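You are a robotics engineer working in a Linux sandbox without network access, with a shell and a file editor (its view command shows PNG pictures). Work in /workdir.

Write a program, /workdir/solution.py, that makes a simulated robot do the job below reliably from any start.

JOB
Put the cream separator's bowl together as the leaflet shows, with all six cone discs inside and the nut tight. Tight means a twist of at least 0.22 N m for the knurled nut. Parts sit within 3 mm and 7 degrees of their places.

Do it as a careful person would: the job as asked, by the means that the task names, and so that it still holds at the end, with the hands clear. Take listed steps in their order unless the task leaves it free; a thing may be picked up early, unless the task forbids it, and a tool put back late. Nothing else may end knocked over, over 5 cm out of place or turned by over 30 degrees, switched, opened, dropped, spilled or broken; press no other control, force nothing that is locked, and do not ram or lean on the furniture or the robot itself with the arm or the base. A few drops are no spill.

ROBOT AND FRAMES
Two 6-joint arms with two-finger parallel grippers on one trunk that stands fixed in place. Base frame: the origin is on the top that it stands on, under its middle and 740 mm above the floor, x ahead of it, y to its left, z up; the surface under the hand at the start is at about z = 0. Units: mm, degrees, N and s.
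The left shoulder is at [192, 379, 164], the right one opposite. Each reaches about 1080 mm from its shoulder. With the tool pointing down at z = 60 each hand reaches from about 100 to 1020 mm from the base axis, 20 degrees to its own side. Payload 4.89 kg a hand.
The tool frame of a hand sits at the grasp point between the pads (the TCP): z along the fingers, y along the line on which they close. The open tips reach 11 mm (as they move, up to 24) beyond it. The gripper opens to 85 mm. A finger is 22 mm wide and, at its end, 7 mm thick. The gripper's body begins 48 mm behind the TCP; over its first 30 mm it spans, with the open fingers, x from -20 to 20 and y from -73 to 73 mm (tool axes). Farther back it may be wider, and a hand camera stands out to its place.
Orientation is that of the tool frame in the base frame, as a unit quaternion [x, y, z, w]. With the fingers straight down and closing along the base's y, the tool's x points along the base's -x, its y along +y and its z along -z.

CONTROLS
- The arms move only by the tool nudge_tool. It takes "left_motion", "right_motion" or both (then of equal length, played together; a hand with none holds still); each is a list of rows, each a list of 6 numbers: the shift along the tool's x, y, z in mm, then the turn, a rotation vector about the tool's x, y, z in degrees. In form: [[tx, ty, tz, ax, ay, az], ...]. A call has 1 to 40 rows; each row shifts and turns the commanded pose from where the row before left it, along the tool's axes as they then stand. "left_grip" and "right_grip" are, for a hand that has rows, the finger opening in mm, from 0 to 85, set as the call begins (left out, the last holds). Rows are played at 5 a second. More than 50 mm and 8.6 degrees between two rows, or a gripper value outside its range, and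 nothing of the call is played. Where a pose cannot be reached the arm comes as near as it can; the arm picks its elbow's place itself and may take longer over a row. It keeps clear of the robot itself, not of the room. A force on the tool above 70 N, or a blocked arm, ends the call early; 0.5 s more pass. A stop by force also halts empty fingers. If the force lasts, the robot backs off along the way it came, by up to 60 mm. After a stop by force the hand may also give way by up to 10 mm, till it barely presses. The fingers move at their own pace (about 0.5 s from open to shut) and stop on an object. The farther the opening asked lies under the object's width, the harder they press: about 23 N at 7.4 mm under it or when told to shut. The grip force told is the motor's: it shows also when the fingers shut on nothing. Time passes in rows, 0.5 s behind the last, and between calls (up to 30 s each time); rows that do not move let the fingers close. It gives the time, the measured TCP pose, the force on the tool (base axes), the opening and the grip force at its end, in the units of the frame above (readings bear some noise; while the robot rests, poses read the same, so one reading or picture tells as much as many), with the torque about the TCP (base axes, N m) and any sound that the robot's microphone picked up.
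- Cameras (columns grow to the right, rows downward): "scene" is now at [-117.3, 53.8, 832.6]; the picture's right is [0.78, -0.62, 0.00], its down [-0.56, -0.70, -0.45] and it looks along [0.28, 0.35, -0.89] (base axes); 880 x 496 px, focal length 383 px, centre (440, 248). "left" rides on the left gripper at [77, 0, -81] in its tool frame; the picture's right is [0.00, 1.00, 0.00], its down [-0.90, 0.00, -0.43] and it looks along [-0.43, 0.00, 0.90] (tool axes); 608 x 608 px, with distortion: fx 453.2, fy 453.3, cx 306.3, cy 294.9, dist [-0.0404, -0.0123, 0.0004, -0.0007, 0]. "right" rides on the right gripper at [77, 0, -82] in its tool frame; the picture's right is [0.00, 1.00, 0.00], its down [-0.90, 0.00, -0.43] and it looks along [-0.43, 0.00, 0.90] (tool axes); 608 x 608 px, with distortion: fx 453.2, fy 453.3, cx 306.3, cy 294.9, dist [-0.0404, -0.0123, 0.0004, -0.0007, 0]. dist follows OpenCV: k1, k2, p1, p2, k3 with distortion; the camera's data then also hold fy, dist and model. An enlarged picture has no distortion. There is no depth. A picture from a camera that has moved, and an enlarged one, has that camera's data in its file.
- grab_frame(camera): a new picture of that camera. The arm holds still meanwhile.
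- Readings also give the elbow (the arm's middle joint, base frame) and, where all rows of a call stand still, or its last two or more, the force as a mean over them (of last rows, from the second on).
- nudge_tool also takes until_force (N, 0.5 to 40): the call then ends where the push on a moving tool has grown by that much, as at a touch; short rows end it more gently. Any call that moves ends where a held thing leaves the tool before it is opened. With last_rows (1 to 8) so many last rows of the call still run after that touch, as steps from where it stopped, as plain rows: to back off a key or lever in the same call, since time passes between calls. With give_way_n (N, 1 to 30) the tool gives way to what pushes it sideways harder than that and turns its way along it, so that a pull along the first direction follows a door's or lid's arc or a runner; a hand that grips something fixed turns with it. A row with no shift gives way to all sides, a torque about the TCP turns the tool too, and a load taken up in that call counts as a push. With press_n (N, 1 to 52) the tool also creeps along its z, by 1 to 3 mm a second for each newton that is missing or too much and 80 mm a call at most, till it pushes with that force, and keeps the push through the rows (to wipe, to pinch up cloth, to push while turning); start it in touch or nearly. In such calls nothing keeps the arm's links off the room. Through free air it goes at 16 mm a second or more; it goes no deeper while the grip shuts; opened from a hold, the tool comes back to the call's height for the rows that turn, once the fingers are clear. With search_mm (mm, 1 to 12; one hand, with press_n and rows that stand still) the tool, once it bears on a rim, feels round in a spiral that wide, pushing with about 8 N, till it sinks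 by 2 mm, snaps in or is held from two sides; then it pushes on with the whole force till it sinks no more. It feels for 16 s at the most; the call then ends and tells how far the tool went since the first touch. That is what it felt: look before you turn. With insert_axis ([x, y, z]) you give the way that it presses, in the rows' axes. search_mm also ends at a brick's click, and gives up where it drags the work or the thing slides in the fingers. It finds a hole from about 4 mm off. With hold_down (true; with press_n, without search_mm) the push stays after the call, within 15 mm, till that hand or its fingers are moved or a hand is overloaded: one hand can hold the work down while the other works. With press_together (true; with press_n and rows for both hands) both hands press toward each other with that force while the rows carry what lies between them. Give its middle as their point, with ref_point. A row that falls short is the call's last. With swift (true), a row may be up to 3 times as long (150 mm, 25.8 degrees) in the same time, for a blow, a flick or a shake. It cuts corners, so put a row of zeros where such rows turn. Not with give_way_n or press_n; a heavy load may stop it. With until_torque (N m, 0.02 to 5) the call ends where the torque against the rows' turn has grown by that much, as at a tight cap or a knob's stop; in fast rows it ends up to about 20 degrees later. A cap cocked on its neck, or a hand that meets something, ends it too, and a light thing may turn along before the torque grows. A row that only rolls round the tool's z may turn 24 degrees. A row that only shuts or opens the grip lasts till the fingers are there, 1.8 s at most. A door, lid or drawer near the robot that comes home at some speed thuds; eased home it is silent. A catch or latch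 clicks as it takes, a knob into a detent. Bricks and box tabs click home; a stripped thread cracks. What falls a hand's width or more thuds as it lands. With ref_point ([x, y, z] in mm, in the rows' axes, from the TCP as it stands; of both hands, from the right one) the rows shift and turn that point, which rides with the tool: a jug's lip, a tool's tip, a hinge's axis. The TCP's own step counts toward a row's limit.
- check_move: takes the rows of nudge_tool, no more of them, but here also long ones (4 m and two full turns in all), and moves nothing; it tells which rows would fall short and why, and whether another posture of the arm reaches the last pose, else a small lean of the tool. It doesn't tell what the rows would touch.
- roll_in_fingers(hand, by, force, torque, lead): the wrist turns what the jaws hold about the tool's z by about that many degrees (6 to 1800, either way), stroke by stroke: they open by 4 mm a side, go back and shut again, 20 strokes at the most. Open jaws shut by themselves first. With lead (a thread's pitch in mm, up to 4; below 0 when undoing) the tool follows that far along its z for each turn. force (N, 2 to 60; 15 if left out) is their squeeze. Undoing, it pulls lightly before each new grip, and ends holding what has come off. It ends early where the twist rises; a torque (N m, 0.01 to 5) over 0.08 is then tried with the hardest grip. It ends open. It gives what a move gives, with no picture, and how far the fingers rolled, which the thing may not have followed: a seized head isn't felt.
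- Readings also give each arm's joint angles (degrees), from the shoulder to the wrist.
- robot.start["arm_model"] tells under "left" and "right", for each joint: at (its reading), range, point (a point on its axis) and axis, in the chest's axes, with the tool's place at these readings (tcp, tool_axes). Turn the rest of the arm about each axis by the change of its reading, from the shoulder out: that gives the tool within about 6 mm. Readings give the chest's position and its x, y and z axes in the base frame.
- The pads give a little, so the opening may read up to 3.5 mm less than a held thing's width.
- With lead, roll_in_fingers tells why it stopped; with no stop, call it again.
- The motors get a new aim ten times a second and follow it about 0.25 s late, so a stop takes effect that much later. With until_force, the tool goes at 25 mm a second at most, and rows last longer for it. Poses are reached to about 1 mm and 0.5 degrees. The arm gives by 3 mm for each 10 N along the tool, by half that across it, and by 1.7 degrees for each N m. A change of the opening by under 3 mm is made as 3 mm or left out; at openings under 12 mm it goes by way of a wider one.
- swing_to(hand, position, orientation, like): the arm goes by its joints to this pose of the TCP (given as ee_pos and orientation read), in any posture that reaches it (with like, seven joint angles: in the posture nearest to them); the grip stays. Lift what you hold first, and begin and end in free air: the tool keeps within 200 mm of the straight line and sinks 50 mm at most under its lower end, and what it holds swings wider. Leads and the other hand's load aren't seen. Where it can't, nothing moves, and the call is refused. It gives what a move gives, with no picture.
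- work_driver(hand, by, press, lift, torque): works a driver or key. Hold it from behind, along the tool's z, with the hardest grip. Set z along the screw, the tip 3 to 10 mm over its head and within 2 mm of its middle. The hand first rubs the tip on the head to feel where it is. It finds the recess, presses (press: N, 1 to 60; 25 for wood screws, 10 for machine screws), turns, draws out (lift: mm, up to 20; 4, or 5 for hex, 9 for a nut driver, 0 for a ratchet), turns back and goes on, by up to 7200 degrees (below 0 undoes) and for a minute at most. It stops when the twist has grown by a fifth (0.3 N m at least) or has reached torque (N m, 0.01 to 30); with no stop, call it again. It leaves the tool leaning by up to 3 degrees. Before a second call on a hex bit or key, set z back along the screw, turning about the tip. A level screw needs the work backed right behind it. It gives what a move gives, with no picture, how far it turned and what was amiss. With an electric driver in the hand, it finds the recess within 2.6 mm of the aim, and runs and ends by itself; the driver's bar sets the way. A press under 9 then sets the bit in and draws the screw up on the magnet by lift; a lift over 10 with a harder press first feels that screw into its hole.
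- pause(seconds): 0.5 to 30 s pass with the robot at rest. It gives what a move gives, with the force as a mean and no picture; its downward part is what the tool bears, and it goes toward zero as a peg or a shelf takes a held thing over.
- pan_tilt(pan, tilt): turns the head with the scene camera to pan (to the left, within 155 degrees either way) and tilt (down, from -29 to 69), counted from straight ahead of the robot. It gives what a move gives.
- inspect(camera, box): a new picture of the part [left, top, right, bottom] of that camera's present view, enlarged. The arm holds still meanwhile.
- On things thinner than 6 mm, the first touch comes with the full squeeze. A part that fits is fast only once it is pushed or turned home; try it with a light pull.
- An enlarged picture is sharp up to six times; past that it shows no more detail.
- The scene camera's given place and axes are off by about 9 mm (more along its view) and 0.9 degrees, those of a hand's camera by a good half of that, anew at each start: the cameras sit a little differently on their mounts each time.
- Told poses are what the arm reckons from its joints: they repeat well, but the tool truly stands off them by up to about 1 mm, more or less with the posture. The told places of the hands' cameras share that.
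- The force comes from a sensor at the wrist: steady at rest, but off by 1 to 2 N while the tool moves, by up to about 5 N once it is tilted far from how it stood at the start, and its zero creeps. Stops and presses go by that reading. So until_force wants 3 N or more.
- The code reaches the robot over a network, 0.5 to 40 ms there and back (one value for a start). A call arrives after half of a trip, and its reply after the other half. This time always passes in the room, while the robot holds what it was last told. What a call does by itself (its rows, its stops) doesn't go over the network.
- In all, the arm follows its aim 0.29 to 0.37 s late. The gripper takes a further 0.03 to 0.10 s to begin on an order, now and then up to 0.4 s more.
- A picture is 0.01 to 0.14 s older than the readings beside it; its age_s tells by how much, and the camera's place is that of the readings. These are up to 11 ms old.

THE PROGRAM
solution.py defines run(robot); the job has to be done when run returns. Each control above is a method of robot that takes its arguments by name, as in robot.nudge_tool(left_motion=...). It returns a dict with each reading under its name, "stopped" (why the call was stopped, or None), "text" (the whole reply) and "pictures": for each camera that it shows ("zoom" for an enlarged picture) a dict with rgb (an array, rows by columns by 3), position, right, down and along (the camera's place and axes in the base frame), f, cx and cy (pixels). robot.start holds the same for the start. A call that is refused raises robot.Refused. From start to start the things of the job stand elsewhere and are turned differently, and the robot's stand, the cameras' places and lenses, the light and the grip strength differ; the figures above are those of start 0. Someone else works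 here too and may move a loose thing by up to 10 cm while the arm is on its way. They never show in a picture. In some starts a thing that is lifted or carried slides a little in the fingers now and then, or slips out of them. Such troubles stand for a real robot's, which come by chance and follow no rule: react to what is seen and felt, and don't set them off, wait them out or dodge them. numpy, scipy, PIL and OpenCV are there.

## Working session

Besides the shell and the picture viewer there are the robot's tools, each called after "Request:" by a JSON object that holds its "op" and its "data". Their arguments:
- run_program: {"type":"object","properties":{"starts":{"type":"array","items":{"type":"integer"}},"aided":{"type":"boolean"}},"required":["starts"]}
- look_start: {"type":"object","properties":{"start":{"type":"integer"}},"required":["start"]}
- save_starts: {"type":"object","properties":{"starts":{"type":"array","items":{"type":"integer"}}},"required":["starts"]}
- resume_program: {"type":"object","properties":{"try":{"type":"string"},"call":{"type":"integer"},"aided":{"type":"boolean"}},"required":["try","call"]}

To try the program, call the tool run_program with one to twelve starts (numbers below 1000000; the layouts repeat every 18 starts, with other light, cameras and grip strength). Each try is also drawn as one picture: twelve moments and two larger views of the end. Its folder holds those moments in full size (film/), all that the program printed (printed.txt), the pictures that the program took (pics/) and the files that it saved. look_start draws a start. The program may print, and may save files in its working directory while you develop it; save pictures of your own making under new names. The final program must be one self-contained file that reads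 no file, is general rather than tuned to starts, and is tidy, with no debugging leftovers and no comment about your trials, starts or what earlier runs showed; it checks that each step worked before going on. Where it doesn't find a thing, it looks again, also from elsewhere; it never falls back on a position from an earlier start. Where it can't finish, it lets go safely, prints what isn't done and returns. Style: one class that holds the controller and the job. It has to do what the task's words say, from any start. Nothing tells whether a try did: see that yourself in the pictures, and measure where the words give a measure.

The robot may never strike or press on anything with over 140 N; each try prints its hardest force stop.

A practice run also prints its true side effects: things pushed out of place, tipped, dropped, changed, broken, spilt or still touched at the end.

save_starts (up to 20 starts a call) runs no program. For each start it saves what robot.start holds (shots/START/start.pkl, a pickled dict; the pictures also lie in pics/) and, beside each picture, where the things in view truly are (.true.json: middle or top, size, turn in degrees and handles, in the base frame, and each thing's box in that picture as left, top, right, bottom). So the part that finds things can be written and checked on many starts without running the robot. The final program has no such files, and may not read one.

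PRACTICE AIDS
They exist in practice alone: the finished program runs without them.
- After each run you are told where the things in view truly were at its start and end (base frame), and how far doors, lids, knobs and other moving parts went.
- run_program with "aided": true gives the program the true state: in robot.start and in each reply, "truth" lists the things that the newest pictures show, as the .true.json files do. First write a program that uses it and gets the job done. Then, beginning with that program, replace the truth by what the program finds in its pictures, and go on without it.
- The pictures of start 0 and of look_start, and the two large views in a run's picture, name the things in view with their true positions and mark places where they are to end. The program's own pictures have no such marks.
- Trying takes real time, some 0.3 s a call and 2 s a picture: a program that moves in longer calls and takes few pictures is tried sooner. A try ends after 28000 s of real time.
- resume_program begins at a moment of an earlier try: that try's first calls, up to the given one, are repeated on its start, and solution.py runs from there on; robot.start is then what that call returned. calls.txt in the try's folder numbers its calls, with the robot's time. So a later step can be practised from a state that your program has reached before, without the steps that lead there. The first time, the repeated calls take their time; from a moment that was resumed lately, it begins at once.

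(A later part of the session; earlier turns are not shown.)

```bash
cd /workdir && cat debug.py && grep -v '^PLAN' runs/048_start457/log.txt | cut -c1-230 | head -120
```

```text
# ======================================================================= development wrapper (aided runs only)
import time as _time, traceback as _tb
np.set_printoptions(precision=1,suppress=True,linewidth=200)
_TN={'separator bowl base':'base','bowl hood':'hood','knurled nut':'nut'}
_log=open('log.txt','w')
def log(*a): print(*a,file=_log,flush=True)
class Dbg(BowlAssembler):
    n=0;truth=[];npic=0
    def call(s,control,**a):
        t0=_time.time();r=super().call(control,**a);s.n+=1;dt=_time.time()-t0
        if control in('inspect','grab_frame'): s.truth=r.get('truth') or [];s.npic+=1;log(f"  #{s.n} pic{s.npic} ({dt:.0f}) {a['camera']} {a.get('box') if a['camera']=='scene' else ''}")
        elif control=='nudge_tool':
            h='left' if 'left_motion' in a else 'right'
            log(f"  #{s.n} t{r['time_s']} ({dt:.0f}) {h[0]} rows{len(a[h+'_motion'])}",{k:v for k,v in a.items() if 'motion' not in k and 'grip' not in k} or '',r[h+'_ee_pos'],s.joints(h).round(),'F',r[h+'_force'],'Tz',r[h+'_wrist_torque'][2],'w',r[h+'_gripper_width'],r[h+'_grip_force'],(r['stopped'] or '').replace('stopped in ','').replace('the force on the tool changed by as much as was asked','TOUCH').split('; the commanded')[0][:130],[l[:150] for l in r['text'].split('\n') if not l.startswith(('left','right','chest','head','time_s','stopped','truth'))] or '')
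        else: log(f"  #{s.n}",control,a if control!='swing_to' else np.array(a['like']).round(),r['stopped'])
        return r
    def cmp(s,tag,part,pose):
        ts=[t for t in s.truth if _TN.get(t['name'],t['name'])==part.name]
        c=apply(pose,part.height/2*UP)
        if not ts: log(tag,part.name,pose[:3,3],'no truth');return
        t=min(ts,key=lambda t:np.linalg.norm(c-t['centre']))
        log(tag,part.name,pose[:3,3],f"lean {lean_of(pose):.1f} yaw {yaw_of(pose):.1f} | err",c-t['centre'],'tilt',t['tilt'],f"dyaw {wrap(yaw_of(pose)-t['yaw'],60):.1f}" if part.hexagons and part.name!='base' else '')
    def take_note(s,v):
        super().take_note(v);log('NOTE',' '.join(f'{t.part.name.split()[0][:4]}({t.pose[0,3]:.0f},{t.pose[1,3]:.0f},{t.pose[2,3]:.0f}){t.score:.2f}' for t in s.things),'missing',[p.name for p in s.missing()])
    def locate(s,h,v,t): r=super().locate(h,v,t);s.cmp("LOCATE",t.part,t.pose);return r
    def study(s,h,t): super().study(h,t);s.cmp('STUDY',t.part,t.pose)
    def put_down(s,h,sites): log('PUTDOWN',h,s.load.part.name,'tilt %.0f'%tilt_of(inverse(s.load.pose)));super().put_down(h,sites)
    def measure_load(s,v):
        old=s.load.pose;super().measure_load(v);d=inverse(old)@s.load.pose;s.cmp(f'LOAD moved {d[:3,3]} {turn_of(d)}',s.load.part,v.tool@s.load.pose)
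    def measure_bowl(s,v):
        super().measure_bowl(v);s.cmp('BOWL',s.bowl.part,s.bowl.pose)
        for t in s.truth:
            if t['name']=='disc carrier' and 2<=s.done<8: log('   carrier dyaw',round(wrap(yaw_of(s.bowl.pose)-t['yaw'],60),1))
    def calibrate(s,h):
        log('CALIBRATE',h);super().calibrate(h);d=inverse(CAMERA_MOUNT)@s.mounts[h];log('MOUNT',d[:3,3],turn_of(d).round(2).tolist())
    def take(s,h,t): log('TAKE',h,t.part.name,t.pose[:3,3]);super().take(h,t)
    def plan(s,h,g,shun_other):
        t0=_time.time();p=super().plan(h,g,shun_other)
        if p is None or len(p)>2 or shun_other: log('PLAN',h,shun_other,None if p is None else p.round().astype(int).tolist(),'%.1fs'%(_time.time()-t0))
        return p
    def find_last_part(s,h,part,foot):
        try:
            r=super().find_last_part(h,part,foot);s.cmp(f'SEAT {r[1]} want {foot:.1f}',part,r[0]);return r
        finally: log('ONBOWL',[(t['name'][:9],t['foot_top_z'][0],t['tilt']) for t in s.truth if s.bowl and np.hypot(*(np.array(t['centre'][:2])-s.bowl.pose[:2,3]))<30])
    def do_step(s,*a):
        log(f'STEP {s.done+1} {a[0].name} call {s.n}')
        try: super().do_step(*a)
        except RuntimeError as e: log('TROUBLE',e,'| truth',[(t['name'][:9],t['centre'],t['tilt']) for t in s.truth]);print(f'[call {s.n}]',end=' ');raise
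    fell=();STOP=99
    def thread_on(s,h,foot):
        if s.STOP==8 and not s.resumed and s.load.part is DISC and s.done in(2,4,6) and s.done not in s.fell:
            s.fell+=(s.done,);rng=np.random.default_rng(int(s.reading['time_s']*10))
            sites=s.free_sites(DISC,s.bowl.pose)[:120]
            for k in rng.permutation(len(sites)):
                opts=[[pointing_down(sites[k][:3,3]+z*UP,y,t) for z in(150,75)] for y in range(0,360,20) for t in(88,)]
                r=s.rate(h,opts,s.on_hand(h),Record(part=DISC,pose=sites[k]))
                if np.isfinite(r.max()): break
            w=opts[r.argmax()];s.travel(h,w[0],w[1:],then=w[1:]);log('INDUCED DROP',w[1][:3,3])
            load,s.load=s.load,None;s.set_fingers(h,80);s.move(h,w[0]);s.load=load;s.set_fingers(h,0)
        super().thread_on(h,foot)
    def survey(s):
        super().survey();s.resumed=s.robot.start['time_s']>1
        if s.resumed:
            s.placed=s.done=5;s.hand='left';s.troubles=1;s.grip['left']=s.opening('left')
            s.mounts['left']=np.array([[0.005594,-0.904074,-0.42734,75.966736],[0.999982,0.005989,0.000421,0.260483],[0.002178,-0.427335,0.904091,-82.88441],[0,0,0,1]])
            s.lost_at=s.dropped['cone disc']=upright((549,450,100));s.touched={'cone disc'}
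            for x,y in((413,314),(481,382),(345,382),(549,450)): s.fixtures+=stand_under(DISC,upright((x,y,27)))
            s.fixtures+=stand_under(RING,upright((*RINGAT,14)))
Dbg.STOP=8
RINGAT=(247.0, 120.0)
_ds=Dbg.do_step
def _do(s,*a):
    if s.done>=s.STOP: raise KeyError('stop')
    _ds(s,*a)
Dbg.do_step=_do
_fit=fit
def fit(view,part,*a,**k):
    p,sup=_fit(view,part,*a,**k);log(f'      fit {part.name} {p[:3,3]} lean {lean_of(p):.1f} sup {sup:.2f} like {likeness(view,part,p,a[2] if len(a)>2 else ()):.2f}');return p,sup
_sm=solve_mount
def solve_mount(*a):
    r=_sm(*a);log('   solve err %.2f'%r[2],r[1]);return r
_fa=fit_any_way
def fit_any_way(view,part,place):
    f=_fa(view,part,place);log(f'      any {part.name} {middle_of(part,f.pose)} lean {lean_of(f.pose):.0f} score {f.score:.2f}');return f
import pickle as _pk,resource as _rs
_mv=make_view;_views=open('views.pkl','wb')
def make_view(p,*a):
    v=_mv(p,*a);_pk.dump(dict(n=D.npic,pose=v.pose,f=v.f,centre=v.centre,tool=v.tool,opening=v.opening,truth=D.truth,step=D.done,load=D.load and (D.load.part.name,D.load.pose)),_views);_views.flush();return v
def run(robot):
    global D
    t0=_time.time();d=D=Dbg(robot)
    try: d.run()
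    except Exception: _tb.print_exc(file=_log);print(_tb.format_exc()[-600:])
    print(f"calls {d.n} pics {d.npic} sim {d.reading['time_s']} real {_time.time()-t0:.0f} cpu {_time.process_time():.0f} mem {_rs.getrusage(0).ru_maxrss//1024}");_log.close()
  #1 pan_tilt {'pan': -20, 'tilt': 52} None
  #2 pic1 (1) scene None
  #3 pan_tilt {'pan': 60, 'tilt': 52} None
  #4 pic2 (1) scene None
  #5 pan_tilt {'pan': 20, 'tilt': 63} None
  #6 pic3 (1) scene None
STEP 1 sealing ring call 6
  #7 pic4 (3) scene [368, 204, 634, 354]
NOTE top(110,170,0)0.95 seal(245,120,14)0.89 hood(130,7,0)0.87 base(281,255,0)0.79 missing ['disc carrier', 'cone disc', 'nut']
  #8 pic5 (2) scene [307, 285, 573, 435]
NOTE top(110,170,0)0.95 seal(245,120,14)0.89 hood(130,7,0)0.87 nut(13,88,0)0.79 base(281,255,0)0.79 missing ['disc carrier', 'cone disc']
  #9 pan_tilt {'pan': -20, 'tilt': 52} None
  #10 pic6 (1) scene [102, 244, 368, 394]
NOTE top(110,170,0)0.95 seal(245,120,14)0.89 hood(130,7,0)0.87 cone(419,469,27)0.84 cone(490,539,27)0.82 cone(417,328,27)0.81 nut(13,88,0)0.79 base(281,255,0)0.79 cone(558,468,27)0.78 cone(488,398,27)0.77 cone(348,398,27)0.76 miss
  #11 pan_tilt {'pan': 20, 'tilt': 63} None
  #12 pic7 (1) scene [164, 183, 430, 333]
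NOTE top(110,170,0)0.95 seal(245,120,14)0.89 hood(130,7,0)0.87 cone(419,469,27)0.84 cone(490,539,27)0.82 cone(417,328,27)0.81 base(281,255,0)0.79 nut(13,88,0)0.79 cone(558,468,27)0.78 cone(488,398,27)0.77 cone(348,398,27)0.76 miss
  #13 t26.4 (8) l rows28  [417.3, 526.1, 325.8] [-38. -20. 109.  89.  90. 156.] F [-0.4, -0.1, -0.1] Tz 0.01 w 85.1 0.2  
  #14 pic8 (1) left 
NOTE top(110,170,0)0.95 cone(410,454,27)0.92 seal(245,120,14)0.89 cone(477,521,27)0.89 hood(130,7,0)0.87 base(281,263,0)0.83 cone(477,388,27)0.81 cone(343,388,27)0.81 nut(13,88,0)0.79 cone(558,468,27)0.78 cone(410,321,27)0.71 disc
TAKE right sealing ring [245.  119.6  14. ]
CALIBRATE right
  #15 t42.5 (11) l rows40  [196.1, 173.9, 631.9] [ 33. -14.  55.  40.  90.  49.] F [-1.0, -0.3, 0.6] Tz 0.0 w 85.1 0.0  
  #16 t46.9 (3) l rows19  [-3.0, 240.8, 708.9] [ 64. -12.  31.  19.  90.   1.] F [-0.5, 0.5, 0.3] Tz 0.0 w 85.1 0.0  
  #17 t47.7 (1) l rows1  [-1.9, 241.3, 710.1] [ 64. -12.  30.  18.  90.   0.] F [-0.3, -0.1, 0.1] Tz 0.0 w 85.1 0.0  
  #18 t50.1 (2) r rows9  [280.8, 262.7, 190.6] [ 61.  32.  72. 104.  90.  31.] F [-0.1, -0.3, 0.3] Tz 0.01 w 22.1 0.1  
  #19 pic9 (1) right 
      fit base [282.2 250.6   3.5] lean 0.2 sup 0.84 like 0.88
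      fit base [284.4 249.9  -3.1] lean 0.9 sup 0.48 like 0.77
      fit base [282.2 250.6   3.6] lean 0.2 sup 0.85 like 0.88
      fit base [282.2 250.6   3.6] lean 0.2 sup 0.84 like 0.87
      fit base [282.3 250.6   3.4] lean 0.2 sup 0.85 like 0.88
      fit base [277.3 249.   14. ] lean 0.2 sup 0.61 like 0.78
      fit base [282.2 250.6   3.5] lean 0.2 sup 0.84 like 0.88
      fit base [284.4 249.9  -3.1] lean 0.9 sup 0.48 like 0.77
      fit base [282.2 250.6   3.6] lean 0.2 sup 0.85 like 0.88
      fit base [282.8 250.9   0. ] lean 0.0 sup 0.50 like 0.86
LOCATE base [282.8 250.9   0. ] lean 0.0 yaw -0.0 | err [ 0.8 -3.1 -0.5] tilt 0 
  #20 t54.6 (3) r rows5  [340.1, 250.5, 170.1] [ 57.  34.  72. 106.  90.  57.] F [-0.5, 0.3, 0.7] Tz 0.0 w 22.1 0.1  
  #21 pic10 (1) right 
      fit base [280.1 251.5   3.8] lean 0.1 sup 0.94 like 0.83
      fit base [280.1 251.5   3.8] lean 0.1 sup 0.94 like 0.84
      fit base [280.1 251.5   3.8] lean 0.1 sup 0.94 like 0.83
      fit base [280.1 251.5   3.8] lean 0.1 sup 0.94 like 0.83
      fit base [280.1 251.5   3.8] lean 0.1 sup 0.94 like 0.84
      fit base [280.1 251.5   3.9] lean 0.5 sup 0.87 like 0.84
      fit base [280.1 251.5   3.8] lean 0.1 sup 0.94 like 0.84
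      fit base [280.1 251.5   3.8] lean 0.2 sup 0.90 like 0.84
      fit base [280.1 251.5   3.9] lean 0.2 sup 0.85 like 0.84
      fit base [280.9 251.5   0. ] lean 0.0 sup 0.45 like 0.82
LOCATE base [280.9 251.5   0. ] lean 0.0 yaw -0.0 | err [-1.1 -2.5 -0.5] tilt 0 
  #22 t57.6 (2) r rows4  [282.2, 250.6, 259.7] [61. 29. 67. 95. 90. 61.] F [0.1, 0.6, -0.5] Tz -0.01 w 22.1 0.0  
  #23 pic11 (1) right 
      fit base [279.  250.8   3.1] lean 0.3 sup 0.91 like 0.86
      fit base [279.  250.8   3.1] lean 0.3 sup 0.91 like 0.86
      fit base [279.  250.8   3.1] lean 0.3 sup 0.91 like 0.86
      fit base [279.  250.8   3.1] lean 0.3 sup 0.91 like 0.86
      fit base [278.9 250.8   3.1] lean 0.3 sup 0.91 like 0.86
      fit base [279.  250.8   3.1] lean 0.3 sup 0.91 like 0.86
      fit base [279.  250.8   3.1] lean 0.3 sup 0.91 like 0.86
      fit base [279.  250.8   3.1] lean 0.3 sup 0.91 like 0.86
      fit base [279.  250.8   3.1] lean 0.3 sup 0.91 like 0.86
      fit base [279.6 250.9   0. ] lean 0.0 sup 0.82 like 0.85
LOCATE base [279.6 250.9   0. ] lean 0.0 yaw -0.0 | err [-2.4 -3.1 -0.5] tilt 0 
  #24 t63.7 (4) r rows16  [283.8, 307.9, 259.5] [ 63.  37.  53.  90.  90. -27.] F [-0.5, 0.5, 0.3] Tz -0.01 w 22.1 0.0  
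  #25 pic12 (1) right 
      fit base [285.2 252.3   3.6] lean 0.2 sup 0.89 like 0.83
      fit base [285.2 252.3   3.6] lean 0.1 sup 0.87 like 0.83
      fit base [285.2 252.3   3.7] lean 0.1 sup 0.89 like 0.83
      fit base [285.2 252.2   3.7] lean 0.3 sup 0.85 like 0.82
      fit base [285.2 252.3   3.7] lean 0.1 sup 0.88 like 0.83
      fit base [285.2 252.2   3.9] lean 0.7 sup 0.83 like 0.83
      fit base [285.2 252.2   4. ] lean 0.5 sup 0.81 like 0.81
      fit base [286.3 253.    5.1] lean 9.5 sup 0.61 like 0.62
      fit base [285.1 250.9   9.4] lean 2.0 sup 0.56 like 0.75
      fit base [285.2 252.5  -0. ] lean 0.0 sup 0.55 like 0.84
LOCATE base [285.2 252.5  -0. ] lean 0.0 yaw 0.0 | err [ 3.2 -1.5 -0.5] tilt 0 
  #26 t68.3 (3) r rows6  [282.7, 250.7, 169.4] [ 61.  31.  76. 107.  90. -29.] F [-0.2, 0.2, 0.6] Tz 0.0 w 22.1 0.2  
  #27 pic13 (1) right 
      fit base [285.5 252.5   3.5] lean 0.3 sup 0.90 like 0.89
      fit base [285.5 252.5   3.5] lean 0.3 sup 0.90 like 0.89
      fit base [285.5 252.5   3.5] lean 0.3 sup 0.90 like 0.89
      fit base [285.5 252.5   3.5] lean 0.3 sup 0.90 like 0.89
      fit base [285.5 252.5   3.4] lean 0.3 sup 0.90 like 0.89
      fit base [285.5 252.5   3.5] lean 0.3 sup 0.90 like 0.89
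      fit base [285.5 252.5   3.5] lean 0.3 sup 0.90 like 0.89
      fit base [285.5 252.5   3.5] lean 0.3 sup 0.90 like 0.89
      fit base [285.5 252.5   3.5] lean 0.3 sup 0.90 like 0.89
      fit base [285.5 253.4   0. ] lean 0.0 sup 0.52 like 0.87
LOCATE base [285.5 253.4   0. ] lean 0.0 yaw 0.0 | err [ 3.5 -0.6 -0.5] tilt 0 
  #28 t73.4 (4) r rows13  [226.0, 250.7, 169.8] [  65.   29.   79.  108.   90. -115.] F [0.5, 0.4, 0.6] Tz -0.02 w 22.1 0.0  
  #29 pic14 (1) right 
      fit base [284.7 257.8   3.7] lean 0.2 sup 0.94 like 0.89
      fit base [284.7 257.8   3.7] lean 0.2 sup 0.94 like 0.89
      fit base [284.7 257.8   3.7] lean 0.2 sup 0.94 like 0.89
      fit base [284.7 257.8   3.7] lean 0.2 sup 0.94 like 0.89
      fit base [284.7 257.8   3.7] lean 0.2 sup 0.93 like 0.89
      fit base [285.4 258.4   7.1] lean 0.7 sup 0.56 like 0.89
      fit base [284.7 257.8   3.7] lean 0.2 sup 0.94 like 0.89
      fit base [288.7 254.3 -17.9] lean 5.0 sup 0.40 like 0.61
      fit base [284.5 257.9   3.5] lean 1.1 sup 0.85 like 0.86
      fit base [283.9 257.9   0. ] lean 0.0 sup 0.48 like 0.88
LOCATE base [283.9 257.9   0. ] lean 0.0 yaw 0.0 | err [ 1.9  3.9 -0.5] tilt 0 
  #30 t76.4 (2) r rows4  [283.1, 250.7, 260.3] [  61.   29.   66.   95.   90. -119.] F [-0.5, -0.1, 0.2] Tz 0.0 w 22.1 0.0  
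  #31 pic15 (1) right 
      fit base [285.3 258.2   3.8] lean 0.3 sup 0.79 like 0.82
      fit base [285.3 258.2   3.8] lean 0.3 sup 0.79 like 0.82
      fit base [285.3 258.2   3.8] lean 0.3 sup 0.79 like 0.82
      fit base [285.3 258.2   3.8] lean 0.3 sup 0.79 like 0.82
      fit base [285.3 258.2   3.8] lean 0.3 sup 0.79 like 0.82
      fit base [285.3 258.2   3.8] lean 0.3 sup 0.79 like 0.82
      fit base [285.3 258.2   3.8] lean 0.3 sup 0.79 like 0.82
      fit base [285.3 258.2   3.8] lean 0.3 sup 0.80 like 0.82
      fit base [285.3 258.2   3.8] lean 0.3 sup 0.79 like 0.82
      fit base [284.6 258.2   0. ] lean 0.0 sup 0.64 like 0.81
LOCATE base [284.6 258.2   0. ] lean 0.0 yaw 0.0 | err [ 2.6  4.2 -0.5] tilt 0 
      fit base [280.2 251.5   3.8] lean 0.0 sup 0.92 like 0.83
      fit base [279.  250.9   3.1] lean 0.0 sup 0.89 like 0.86
      fit base [285.2 252.3   3.7] lean 0.0 sup 0.86 like 0.83
      fit base [285.5 252.6   3.7] lean 0.0 sup 0.86 like 0.89
```

```bash
cd /workdir && grep -E '^(STEP|TAKE|STUDY|PUTDOWN|TROUBLE|INDUCED|SEAT|PLAN|LOAD|NOTE)' runs/048_start457/log.txt | cut -c1-260 | tail -70; cat runs/048_start457/printed.txt | tail -30
```

```text
PLAN left False [[112, -30, 90, 60, 90, 0], [96, -30, 90, 60, 90, -53], [60, -3, 94, 91, 90, -45], [66, 17, 93, 111, 90, -106]] 0.2s
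PLAN right True None 7.8s
PLAN right True None 8.6s
PLAN right True None 8.6s
PLAN left True [[112, -30, 90, 60, 90, 0], [112, -30, 90, 60, 90, 0]] 0.0s
PLAN left False [[112, -30, 90, 60, 90, 0], [96, -30, 90, 60, 90, -61], [67, -9, 93, 83, 90, -106], [66, 17, 93, 111, 90, -106]] 0.3s
PLAN right True None 9.0s
PLAN right True None 7.3s
PLAN right True None 8.0s
PLAN right True None 6.8s
TROUBLE no clear way for the left hand | truth [('separator', [282.0, 254.0, 52.0], 0), ('cone disc', [281.0, 255.0, 35.0], 0), ('cone disc', [200.0, 320.0, 10.0], 180), ('cone disc', [281.0, 255.0, 47.0], 0), ('cone disc', [173.0, -178.0, 10.0], 0), ('cone di
STEP 7 cone disc call 252
TAKE left cone disc [ 174.  -177.9    0. ]
PLAN left False [[112, -30, 90, 60, 90, 0], [76, -31, 109, 79, 90, 164], [66, 17, 93, 111, 90, 164]] 0.4s
PLAN right True None 7.7s
PLAN right True None 7.9s
PLAN right True None 8.4s
PLAN left True [[112, -30, 90, 60, 90, 0], [112, -30, 90, 60, 90, 0]] 0.0s
PLAN left False [[112, -30, 90, 60, 90, 0], [80, -30, 90, 60, 90, 0], [63, 5, 90, 95, 90, 164], [66, 17, 93, 111, 90, 164]] 0.2s
PLAN right True None 7.4s
PLAN right True None 7.5s
PLAN right True None 6.9s
TROUBLE no clear way for the left hand | truth [('separator', [282.0, 254.0, 52.0], 0), ('cone disc', [281.0, 255.0, 35.0], 0), ('cone disc', [200.0, 320.0, 10.0], 180), ('cone disc', [281.0, 255.0, 47.0], 0), ('cone disc', [173.0, -178.0, 10.0], 0), ('cone di
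STEP 7 cone disc call 254
TAKE left cone disc [ 174.  -177.9    0. ]
PLAN left False [[112, -30, 90, 60, 90, 0], [96, -30, 90, 60, 90, 0], [67, -9, 93, 83, 90, 70], [66, 17, 93, 111, 90, 164]] 0.2s
PLAN right True None 6.8s
PLAN right True None 6.6s
PLAN right True None 6.9s
PLAN left True [[112, -30, 90, 60, 90, 0], [112, -30, 90, 60, 90, 0]] 0.0s
PLAN left False [[112, -30, 90, 60, 90, 0], [80, -30, 90, 60, 90, 0], [62, 11, 92, 104, 90, 164], [66, 17, 93, 111, 90, 164]] 0.2s
PLAN right True None 7.6s
PLAN right True None 7.1s
TROUBLE no clear way for the left hand | truth [('separator', [282.0, 254.0, 52.0], 0), ('cone disc', [281.0, 255.0, 35.0], 0), ('cone disc', [200.0, 320.0, 10.0], 180), ('cone disc', [281.0, 255.0, 47.0], 0), ('cone disc', [173.0, -178.0, 10.0], 0), ('cone di
STEP 7 cone disc call 256
TAKE left cone disc [ 174.  -177.9    0. ]
PLAN left False [[112, -30, 90, 60, 90, 0], [80, -30, 90, 60, 90, 0], [66, 17, 93, 111, 90, -16]] 0.2s
PLAN right True None 7.3s
PLAN right True None 7.0s
PLAN right True None 7.2s
PLAN left True [[112, -30, 90, 60, 90, 0], [112, -30, 90, 60, 90, 0]] 0.0s
PLAN left False [[112, -30, 90, 60, 90, 0], [80, -30, 90, 60, 90, -2], [66, 17, 93, 111, 90, -16]] 0.2s
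PLAN right True None 7.6s
PLAN right True None 7.2s
PLAN right True None 7.2s
TROUBLE no clear way for the left hand | truth [('separator', [282.0, 254.0, 52.0], 0), ('cone disc', [281.0, 255.0, 35.0], 0), ('cone disc', [200.0, 320.0, 10.0], 180), ('cone disc', [281.0, 255.0, 47.0], 0), ('cone disc', [173.0, -178.0, 10.0], 0), ('cone di
STEP 7 cone disc call 258
TAKE left cone disc [ 174.  -177.9    0. ]
PLAN left False [[112, -30, 90, 60, 90, 0], [80, -30, 90, 60, 90, 39], [66, 17, 93, 111, 90, 44]] 0.2s
PLAN right True None 8.8s
PLAN right True None 7.9s
PLAN right True None 8.3s
PLAN left True [[112, -30, 90, 60, 90, 0], [112, -30, 90, 60, 90, 0]] 0.0s
PLAN left False [[112, -30, 90, 60, 90, 0], [80, -30, 90, 60, 90, 44], [66, 17, 93, 111, 90, 44]] 0.2s
PLAN right True None 8.5s
PLAN right True None 8.2s
PLAN right True None 8.4s
TROUBLE no clear way for the left hand | truth [('separator', [282.0, 254.0, 52.0], 0), ('cone disc', [281.0, 255.0, 35.0], 0), ('cone disc', [200.0, 320.0, 10.0], 180), ('cone disc', [281.0, 255.0, 47.0], 0), ('cone disc', [173.0, -178.0, 10.0], 0), ('cone di
STEP 7 cone disc call 260
TAKE left cone disc [ 174.  -177.9    0. ]
PLAN left False [[112, -30, 90, 60, 90, 0], [80, -30, 90, 60, 90, 0], [66, 17, 93, 111, 90, 14]] 0.3s
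PLAN right True None 9.4s
PLAN right True None 9.1s
PLAN right True None 8.7s
PLAN left True [[112, -30, 90, 60, 90, 0], [112, -30, 90, 60, 90, 0]] 0.0s
PLAN left False [[112, -30, 90, 60, 90, 0], [80, -30, 90, 60, 90, 14], [66, 17, 93, 111, 90, 14]] 0.2s
PLAN right True None 8.8s
PLAN right True None 8.3s
PLAN right True None 8.4s
TROUBLE no clear way for the left hand | truth [('separator', [282.0, 254.0, 52.0], 0), ('cone disc', [281.0, 255.0, 35.0], 0), ('cone disc', [200.0, 320.0, 10.0], 180), ('cone disc', [281.0, 255.0, 47.0], 0), ('cone disc', [173.0, -178.0, 10.0], 0), ('cone di
[call 74] Step 3: the cone disc slipped out of the fingers.
[call 143] Step 5: the cone disc slipped out of the fingers.
[call 161] Step 5: no clear way for the left hand.
[call 227] Step 7: the cone disc slipped out of the fingers.
[call 240] Step 7: the fingers shut on 52 mm, not on the cone disc.
[call 243] Step 7: no clear way for the left hand.
[call 245] Step 7: no clear way for the left hand.
[call 247] Step 7: no clear way for the left hand.
[call 249] Step 7: no clear way for the left hand.
[call 251] Step 7: no clear way for the left hand.
[call 253] Step 7: no clear way for the left hand.
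[call 255] Step 7: no clear way for the left hand.
[call 257] Step 7: no clear way for the left hand.
[call 259] Step 7: no clear way for the left hand.
[call 261] Step 7: no clear way for the left hand.
Not done: cone disc, cone disc, top disc, hood, nut
calls 263 pics 70 sim 1213.1 real 1969 cpu 750 mem 271
```

```bash
cd /workdir && grep -E '^(STEP|TAKE|STUDY|PUTDOWN|TROUBLE|INDUCED|SEAT|ONBOWL|LOAD)' runs/048_start465/log.txt | cut -c1-300 | tail -130; cat runs/048_start465/printed.txt | tail -30
```

```text
STUDY disc carrier [466.1 212.5   0. ] lean 0.0 yaw 25.2 | err [ 0.1  0.5 -0.5] tilt 0 dyaw 0.2
TROUBLE the fingers shut on 0 mm, not on the disc carrier | truth [('separator', [324.0, 227.0, 52.0], 0), ('cone disc', [345.0, 382.0, 36.0], 0), ('cone disc', [413.0, 450.0, 36.0], 0), ('cone disc', [481.0, 518.0, 36.0], 0), ('cone disc', [413.0, 314.0, 36.0], 0), ('cone disc', [481.0, 382.0, 36.0
STEP 2 disc carrier call 79
TAKE left disc carrier [466.4 212.5   0. ]
TROUBLE the disc carrier is no longer where it was seen | truth [('separator', [324.0, 227.0, 52.0], 0), ('cone disc', [345.0, 382.0, 36.0], 0), ('cone disc', [413.0, 450.0, 36.0], 0), ('cone disc', [481.0, 518.0, 36.0], 0), ('cone disc', [413.0, 314.0, 36.0], 0), ('cone disc', [481.0, 382.0, 36.0],
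STEP 2 disc carrier call 84
TAKE left disc carrier [516.7 250.2   0. ]
STUDY disc carrier [522.  262.4   0. ] lean 0.0 yaw 0.0 | err [-0.  -0.6 -0.5] tilt 0 dyaw -26.0
LOAD moved [ 0.4 -0.4  1. ] [-0.1  0.2 10.9] disc carrier [290.3 179.4 127.1] lean 0.2 yaw -34.2 | err [0.4 0.4 0.6] tilt 0 dyaw -0.2
SEAT True want 24.0 disc carrier [324.2 226.8  24.2] lean 0.2 yaw 15.1 | err [ 0.3 -0.2 -0.3] tilt 0 dyaw 0.1
ONBOWL [('separator', 0.0, 0), ('disc carr', 24.0, 0), ('sealing r', 14.0, 0)]
STEP 3 cone disc call 106
TAKE left cone disc [411.5 314.2  27. ]
INDUCED DROP [160. -40.  75.]
TROUBLE the cone disc slipped out of the fingers | truth [('separator', [324.0, 227.0, 52.0], 0), ('cone disc', [345.0, 382.0, 36.0], 0), ('cone disc', [413.0, 450.0, 36.0], 0), ('cone disc', [481.0, 518.0, 36.0], 0), ('cone disc', [413.0, 314.0, 36.0], 0), ('cone disc', [481.0, 382.0, 36.0], 0), ('
STEP 3 cone disc call 118
TAKE left cone disc [480.5 382.9  27. ]
STUDY cone disc [480.9 382.3  27.8] lean 0.3 yaw -0.1 | err [-0.1  0.3  1.3] tilt 0 dyaw -29.1
LOAD moved [-0.5  0.1  1. ] [-0.1 -0.1 -0.4] cone disc [372.6 255.3 126.6] lean 0.3 yaw -0.9 | err [-0.5  0.3  1.1] tilt 0 dyaw -0.9
LOAD moved [-0.  0.  0.] [0.1 0.1 0.4] cone disc [363.7 268.  126.2] lean 0.4 yaw 15.1 | err [-0.3 -0.   0.7] tilt 1 dyaw 0.1
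SEAT True want 26.0 cone disc [324.1 226.8  26. ] lean 0.0 yaw 16.8 | err [ 0.1 -0.2  0.6] tilt 0 dyaw 2.8
ONBOWL [('separator', 0.0, 0), ('cone disc', 26.0, 0), ('disc carr', 24.0, 0), ('sealing r', 14.0, 0)]
STEP 4 cone disc call 145
TAKE left cone disc [343.5 382.2  27. ]
STUDY cone disc [345.4 382.4  27.1] lean 0.1 yaw -0.1 | err [0.4 0.4 0.7] tilt 0 dyaw 14.9
LOAD moved [-0.2 -0.6  1. ] [ 0.1 -0.2  0.2] cone disc [300.4 278.2 127.3] lean 0.1 yaw 14.9 | err [0.4 0.2 0.9] tilt 0 dyaw -0.1
SEAT True want 29.8 cone disc [324.  227.   30.3] lean 0.0 yaw 13.3 | err [-0.   0.   0.9] tilt 0 dyaw -2.7
ONBOWL [('separator', 0.0, 0), ('cone disc', 30.0, 0), ('cone disc', 26.0, 0), ('disc carr', 24.0, 0), ('sealing r', 14.0, 0)]
STEP 5 cone disc call 163
TAKE left cone disc [548.9 450.9  27. ]
STUDY cone disc [549.  449.7  27.8] lean 0.2 yaw -0.0 | err [ 0.1 -0.4  1.3] tilt 0 dyaw 20.0
INDUCED DROP [80. 60. 75.]
TROUBLE the cone disc slipped out of the fingers | truth [('separator', [324.0, 227.0, 52.0], 0), ('cone disc', [324.0, 227.0, 39.0], 0), ('cone disc', [413.0, 450.0, 36.0], 0), ('cone disc', [481.0, 518.0, 36.0], 0), ('cone disc', [172.0, -89.0, 10.0], 180), ('cone disc', [324.0, 227.0, 35.0], 0), 
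STEP 5 cone disc call 183
TAKE left cone disc [412.5 449.9  27. ]
STUDY cone disc [412.5 449.9  27. ] no truth
LOAD moved [ 0.5 -0.3  1.1] [ 0.1 -0.6 -0.1] cone disc [371.2 259.8 127.5] no truth
SEAT True want 33.6 cone disc [324.8 226.8  34.2] no truth
ONBOWL []
STEP 6 cone disc call 209
TAKE left cone disc [480.3 518.2  27. ]
STUDY cone disc [480.3 518.2  27. ] no truth
LOAD moved [ 0.2 -0.2  0.9] [-0.1  0.1  0.3] cone disc [356.6 272.9 126.5] no truth
SEAT True want 37.4 cone disc [324.8 226.7  38.1] no truth
ONBOWL []
STEP 7 cone disc call 227
TAKE left cone disc [170.7 -89.8  19.4]
STUDY cone disc [171.9 -89.7  19.1] no truth
PUTDOWN left cone disc tilt 135
LOAD moved [-2.9  1.1  1. ] [ 0.9  0.7 21. ] cone disc [ 163.1 -104.6  150.6] no truth
TAKE left cone disc [ 163.8 -107.     0. ]
TROUBLE the cone disc is no longer where it was seen | truth []
STEP 7 cone disc call 247
TAKE left cone disc [141.6 -66.3  16.3]
STUDY cone disc [133.5 -54.9  19.1] no truth
PUTDOWN left cone disc tilt 135
LOAD moved [-2.4  2.1  1.2] [1.3 1.2 6. ] cone disc [142.4 -64.8 150.5] no truth
TAKE left cone disc [143.7 -66.9   0. ]
STUDY cone disc [162.1 -89.9   0. ] no truth
INDUCED DROP [ 60. 160.  75.]
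TROUBLE the cone disc slipped out of the fingers | truth []
STEP 7 cone disc call 279
TAKE left cone disc [113.4 138.5  27. ]
STUDY cone disc [111.7 138.7  19.1] no truth
PUTDOWN left cone disc tilt -150
LOAD moved [ 1.2  1.9 -6.6] [  1.9  -1.4 -23.1] cone disc [ 60.7 182.  151.4] no truth
TAKE left cone disc [119.8  69.5  27. ]
STUDY cone disc [125.9  69.9  19.1] no truth
PUTDOWN left cone disc tilt 135
TROUBLE the cone disc slipped out of the fingers | truth []
STEP 7 cone disc call 315
TAKE left cone disc [ 62.9 101.5  27. ]
STUDY cone disc [ 62.1 114.9  19.1] no truth
PUTDOWN left cone disc tilt -150
LOAD moved [-1.3  0.9 -6.5] [ 2.1  1.9 -0.7] cone disc [ 98.2  99.8 151.5] no truth
TAKE right cone disc [ 60.4 180.4  25. ]
TROUBLE the right hand was stopped in row 17 (right hand): the arm was blocked (arm near the robot's body); the commanded pose is now the measured one | truth []
STEP 7 cone disc call 333
TAKE left cone disc [ 60.4 180.4  25. ]
STUDY cone disc [ 59.8 180.1  19.1] no truth
PUTDOWN left cone disc tilt 135
LOAD moved [ 3.4 -1.6  0.9] [ -0.3  -1.8 -24. ] cone disc [ 65.5 178.2 149.9] lean 58.1 yaw 125.3 | err [-2.6  2.2 -2.1] tilt 60 dyaw 24.3
TAKE right cone disc [ 67.2 176.2   0. ]
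STUDY cone disc [ 91.9 160.4   0. ] lean 0.0 yaw 0.3 | err [-1.1  0.4 -0.4] tilt 0 dyaw -3.7
TROUBLE the cone disc slipped out of the fingers | truth [('separator', [324.0, 227.0, 52.0], 0), ('cone disc', [324.0, 227.0, 39.0], 0), ('cone disc', [324.0, 227.0, 43.0], 0), ('cone disc', [325.0, 227.0, 47.0], 0), ('cone disc', [93.0, 160.0, 10.0], 0), ('cone disc', [324.0, 226.0, 35.0], 0), ('c
STEP 7 cone disc call 361
TAKE left cone disc [103.2 149.4   0. ]
STUDY cone disc [100.4  98.9  19.1] lean 180.0 yaw 130.7 | err [ 0.4 -0.1 -0.4] tilt 180 dyaw -17.3
PUTDOWN left cone disc tilt 135
LOAD moved [-3.1  3.   1.2] [  0.9   1.6 -12. ] cone disc [ 64.9 178.7 149.5] lean 58.1 yaw 1.4 | err [-2.2  1.8 -2.5] tilt 60 dyaw 7.4
TAKE right cone disc [ 67.8 177.2   0. ]
STUDY cone disc [ 97.2 159.8   0. ] lean 0.0 yaw 0.4 | err [-0.8 -0.2 -0.4] tilt 0 dyaw -3.6
LOAD moved [ 0.8 -1.   5. ] [0.1 0.2 8.4] cone disc [271.1 211.8 131.5] lean 0.1 yaw 83.8 | err [-0.9 -0.2  1. ] tilt 0 dyaw -0.2
TROUBLE the cone disc stuck 12 mm above its place | truth [('separator', [324.0, 227.0, 52.0], 0), ('cone disc', [324.0, 227.0, 39.0], 0), ('cone disc', [324.0, 227.0, 43.0], 0), ('cone disc', [325.0, 227.0, 47.0], 0), ('cone disc', [272.0, 211.0, 136.0], 0), ('cone disc', [324.0, 226.0, 35.0], 0), 
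STEP 7 cone disc call 394
LOAD moved [-0.  -0.   0.1] [ 0.1 -0.1 -0.3] cone disc [380.  232.9 126.4] lean 0.1 yaw -105.5 | err [-1.  -0.1  1. ] tilt 0 dyaw -0.5
TROUBLE the cone disc stuck 12 mm above its place | truth [('separator', [324.0, 227.0, 52.0], 0), ('cone disc', [324.0, 227.0, 39.0], 0), ('cone disc', [324.0, 227.0, 43.0], 0), ('cone disc', [324.0, 227.0, 47.0], 0), ('cone disc', [381.0, 233.0, 131.0], 0), ('cone disc', [324.0, 227.0, 35.0], 0), 
PUTDOWN right cone disc tilt -0
LOAD moved [-0.  -0.   0.1] [-0.1  0.1 -0. ] cone disc [160.4  39.8 130.8] lean 0.2 yaw 19.8 | err [-0.7  0.7  0.4] tilt 0 dyaw -0.2
STEP 7 cone disc call 405
TAKE left cone disc [159.5  39.9   0. ]
STUDY cone disc [177.3  52.5   0. ] lean 0.0 yaw 0.4 | err [ 0.3  0.5 -0.4] tilt 0 dyaw -27.6
LOAD moved [ 0.7 -1.3  5.3] [0.1 0.  1.5] cone disc [371.2 194.  131.9] lean 0.2 yaw 76.1 | err [0.2 0.  1.5] tilt 0 dyaw 0.1
SEAT False want 41.2 cone disc [324.1 226.9  45.9] lean 0.2 yaw 14.2 | err [ 0.1 -0.1  0.4] tilt 0 dyaw 0.2
ONBOWL [('separator', 0.0, 0), ('cone disc', 29.0, 0), ('cone disc', 33.0, 0), ('cone disc', 37.0, 0), ('cone disc', 41.0, 0), ('cone disc', 26.0, 0), ('cone disc', 45.0, 0), ('disc carr', 24.0, 0), ('sealing r', 14.0, 0)]
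TROUBLE the cone disc does not lie in its seat | truth [('separator', [324.0, 227.0, 52.0], 0), ('cone disc', [324.0, 227.0, 39.0], 0), ('cone disc', [324.0, 227.0, 43.0], 0), ('cone disc', [324.0, 227.0, 47.0], 0), ('cone disc', [324.0, 227.0, 51.0], 0), ('cone disc', [324.0, 227.0, 35.0], 0), ('co
STEP 7 cone disc call 430
TAKE right cone disc [324.1 226.9  45.9]
LOAD moved [0.6 0.4 0.3] [ 0.4 -0.5 -0.6] cone disc [276.6 195.2 126.1] lean 0.4 yaw 73.9 | err [-1.4  0.1  0.7] tilt 0 dyaw -0.1
SEAT False want 41.2 cone disc [322.9 226.7  46.2] lean 0.1 yaw 14.5 | err [-1.1  0.8  0.8] tilt 0 dyaw 0.5
ONBOWL [('separator', 0.0, 0), ('cone disc', 29.0, 0), ('cone disc', 33.0, 0), ('cone disc', 37.0, 0), ('cone disc', 41.0, 0), ('cone disc', 26.0, 0), ('cone disc', 45.0, 0), ('disc carr', 24.0, 0), ('sealing r', 14.0, 0)]
TROUBLE the cone disc does not lie in its seat | truth [('separator', [324.0, 227.0, 52.0], 0), ('cone disc', [324.0, 227.0, 39.0], 0), ('cone disc', [324.0, 227.0, 43.0], 0), ('cone disc', [324.0, 227.0, 47.0], 0), ('cone disc', [324.0, 227.0, 51.0], 0), ('cone disc', [324.0, 227.0, 35.0], 0), ('co
STEP 7 cone disc call 451
TAKE left cone disc [322.9 226.7  46.2]
LOAD moved [0.1 0.3 0.4] [ 0.  -0.   0.4] cone disc [307.1 173.  126.2] lean 0.3 yaw -45.3 | err [0.2 0.1 0.7] tilt 0 dyaw 0.7
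SEAT False want 41.2 cone disc [324.1 226.4  46.1] lean 0.0 yaw 12.7 | err [0.1 0.4 0.7] tilt 0 dyaw -1.3
ONBOWL [('separator', 0.0, 0), ('cone disc', 29.0, 0), ('cone disc', 33.0, 0), ('cone disc', 37.0, 0), ('cone disc', 41.0, 0), ('cone disc', 26.0, 0), ('cone disc', 45.0, 0), ('disc carr', 24.0, 0), ('sealing r', 14.0, 0)]
TROUBLE the cone disc does not lie in its seat | truth [('separator', [324.0, 227.0, 52.0], 0), ('cone disc', [324.0, 227.0, 39.0], 0), ('cone disc', [324.0, 227.0, 43.0], 0), ('cone disc', [324.0, 227.0, 47.0], 0), ('cone disc', [324.0, 227.0, 51.0], 0), ('cone disc', [324.0, 227.0, 35.0], 0), ('co
STEP 7 cone disc call 473
TAKE right cone disc [324.1 226.4  46.1]
LOAD moved [ 0.1 -0.1  0.3] [ 0.1  0.1 -0.1] cone disc [364.5 266.  126. ] lean 0.4 yaw 14.0 | err [-0.4 -0.   0.6] tilt 0 dyaw 0.0
SEAT False want 41.2 cone disc [323.2 227.   46.7] lean 0.3 yaw 15.2 | err [-0.8  0.   1.3] tilt 0 dyaw -0.8
ONBOWL [('separator', 0.0, 0), ('cone disc', 29.0, 0), ('cone disc', 33.0, 0), ('cone disc', 37.0, 0), ('cone disc', 41.0, 0), ('cone disc', 26.0, 0), ('cone disc', 45.0, 0), ('disc carr', 24.0, 0), ('sealing r', 14.0, 0)]
TROUBLE the cone disc does not lie in its seat | truth [('separator', [324.0, 227.0, 52.0], 0), ('cone disc', [324.0, 227.0, 39.0], 0), ('cone disc', [324.0, 227.0, 43.0], 0), ('cone disc', [324.0, 227.0, 47.0], 0), ('cone disc', [324.0, 227.0, 51.0], 0), ('cone disc', [324.0, 227.0, 35.0], 0), ('co
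STEP 7 cone disc call 493
TAKE left cone disc [323.2 227.   46.7]
LOAD moved [ 0.1 -0.2  0.3] [-0.3  0.6  0.5] cone disc [282.6 185.6 125.8] lean 0.7 yaw -44.0 | err [ 0.7 -0.4  1.3] tilt 1 dyaw 0.0
SEAT False want 41.2 cone disc [323.9 226.7  46.2] lean 0.0 yaw 13.8 | err [-0.1 -0.3  0.7] tilt 0 dyaw -1.2
ONBOWL [('separator', 0.0, 0), ('cone disc', 29.0, 0), ('cone disc', 33.0, 0), ('cone disc', 37.0, 0), ('cone disc', 41.0, 0), ('cone disc', 26.0, 0), ('cone disc', 45.0, 0), ('disc carr', 24.0, 0), ('sealing r', 14.0, 0)]
TROUBLE the cone disc does not lie in its seat | truth [('separator', [324.0, 227.0, 52.0], 0), ('cone disc', [324.0, 227.0, 39.0], 0), ('cone disc', [324.0, 227.0, 43.0], 0), ('cone disc', [324.0, 227.0, 47.0], 0), ('cone disc', [324.0, 227.0, 51.0], 0), ('cone disc', [324.0, 227.0, 35.0], 0), ('co
[call 52] Step 2: the right hand fell short.
[call 77] Step 2: the fingers shut on 0 mm, not on the disc carrier.
[call 83] Step 2: the disc carrier is no longer where it was seen.
[call 116] Step 3: the cone disc slipped out of the fingers.
[call 181] Step 5: the cone disc slipped out of the fingers.
[call 246] Step 7: the cone disc is no longer where it was seen.
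[call 277] Step 7: the cone disc slipped out of the fingers.
[call 313] Step 7: the cone disc slipped out of the fingers.
[call 332] Step 7: the right hand was stopped in row 17 (right hand): the arm was blocked (arm near the robot's body); the commanded pose is now the measured one.
[call 359] Step 7: the cone disc slipped out of the fingers.
[call 393] Step 7: the cone disc stuck 12 mm above its place.
[call 398] Step 7: the cone disc stuck 12 mm above its place.
[call 429] Step 7: the cone disc does not lie in its seat.
[call 450] Step 7: the cone disc does not lie in its seat.
[call 472] Step 7: the cone disc does not lie in its seat.
[call 492] Step 7: the cone disc does not lie in its seat.
[call 513] Step 7: the cone disc does not lie in its seat.
Not done: cone disc, cone disc, top disc, hood, nut
calls 515 pics 140 sim 1553.0 real 2290 cpu 495 mem 274
```

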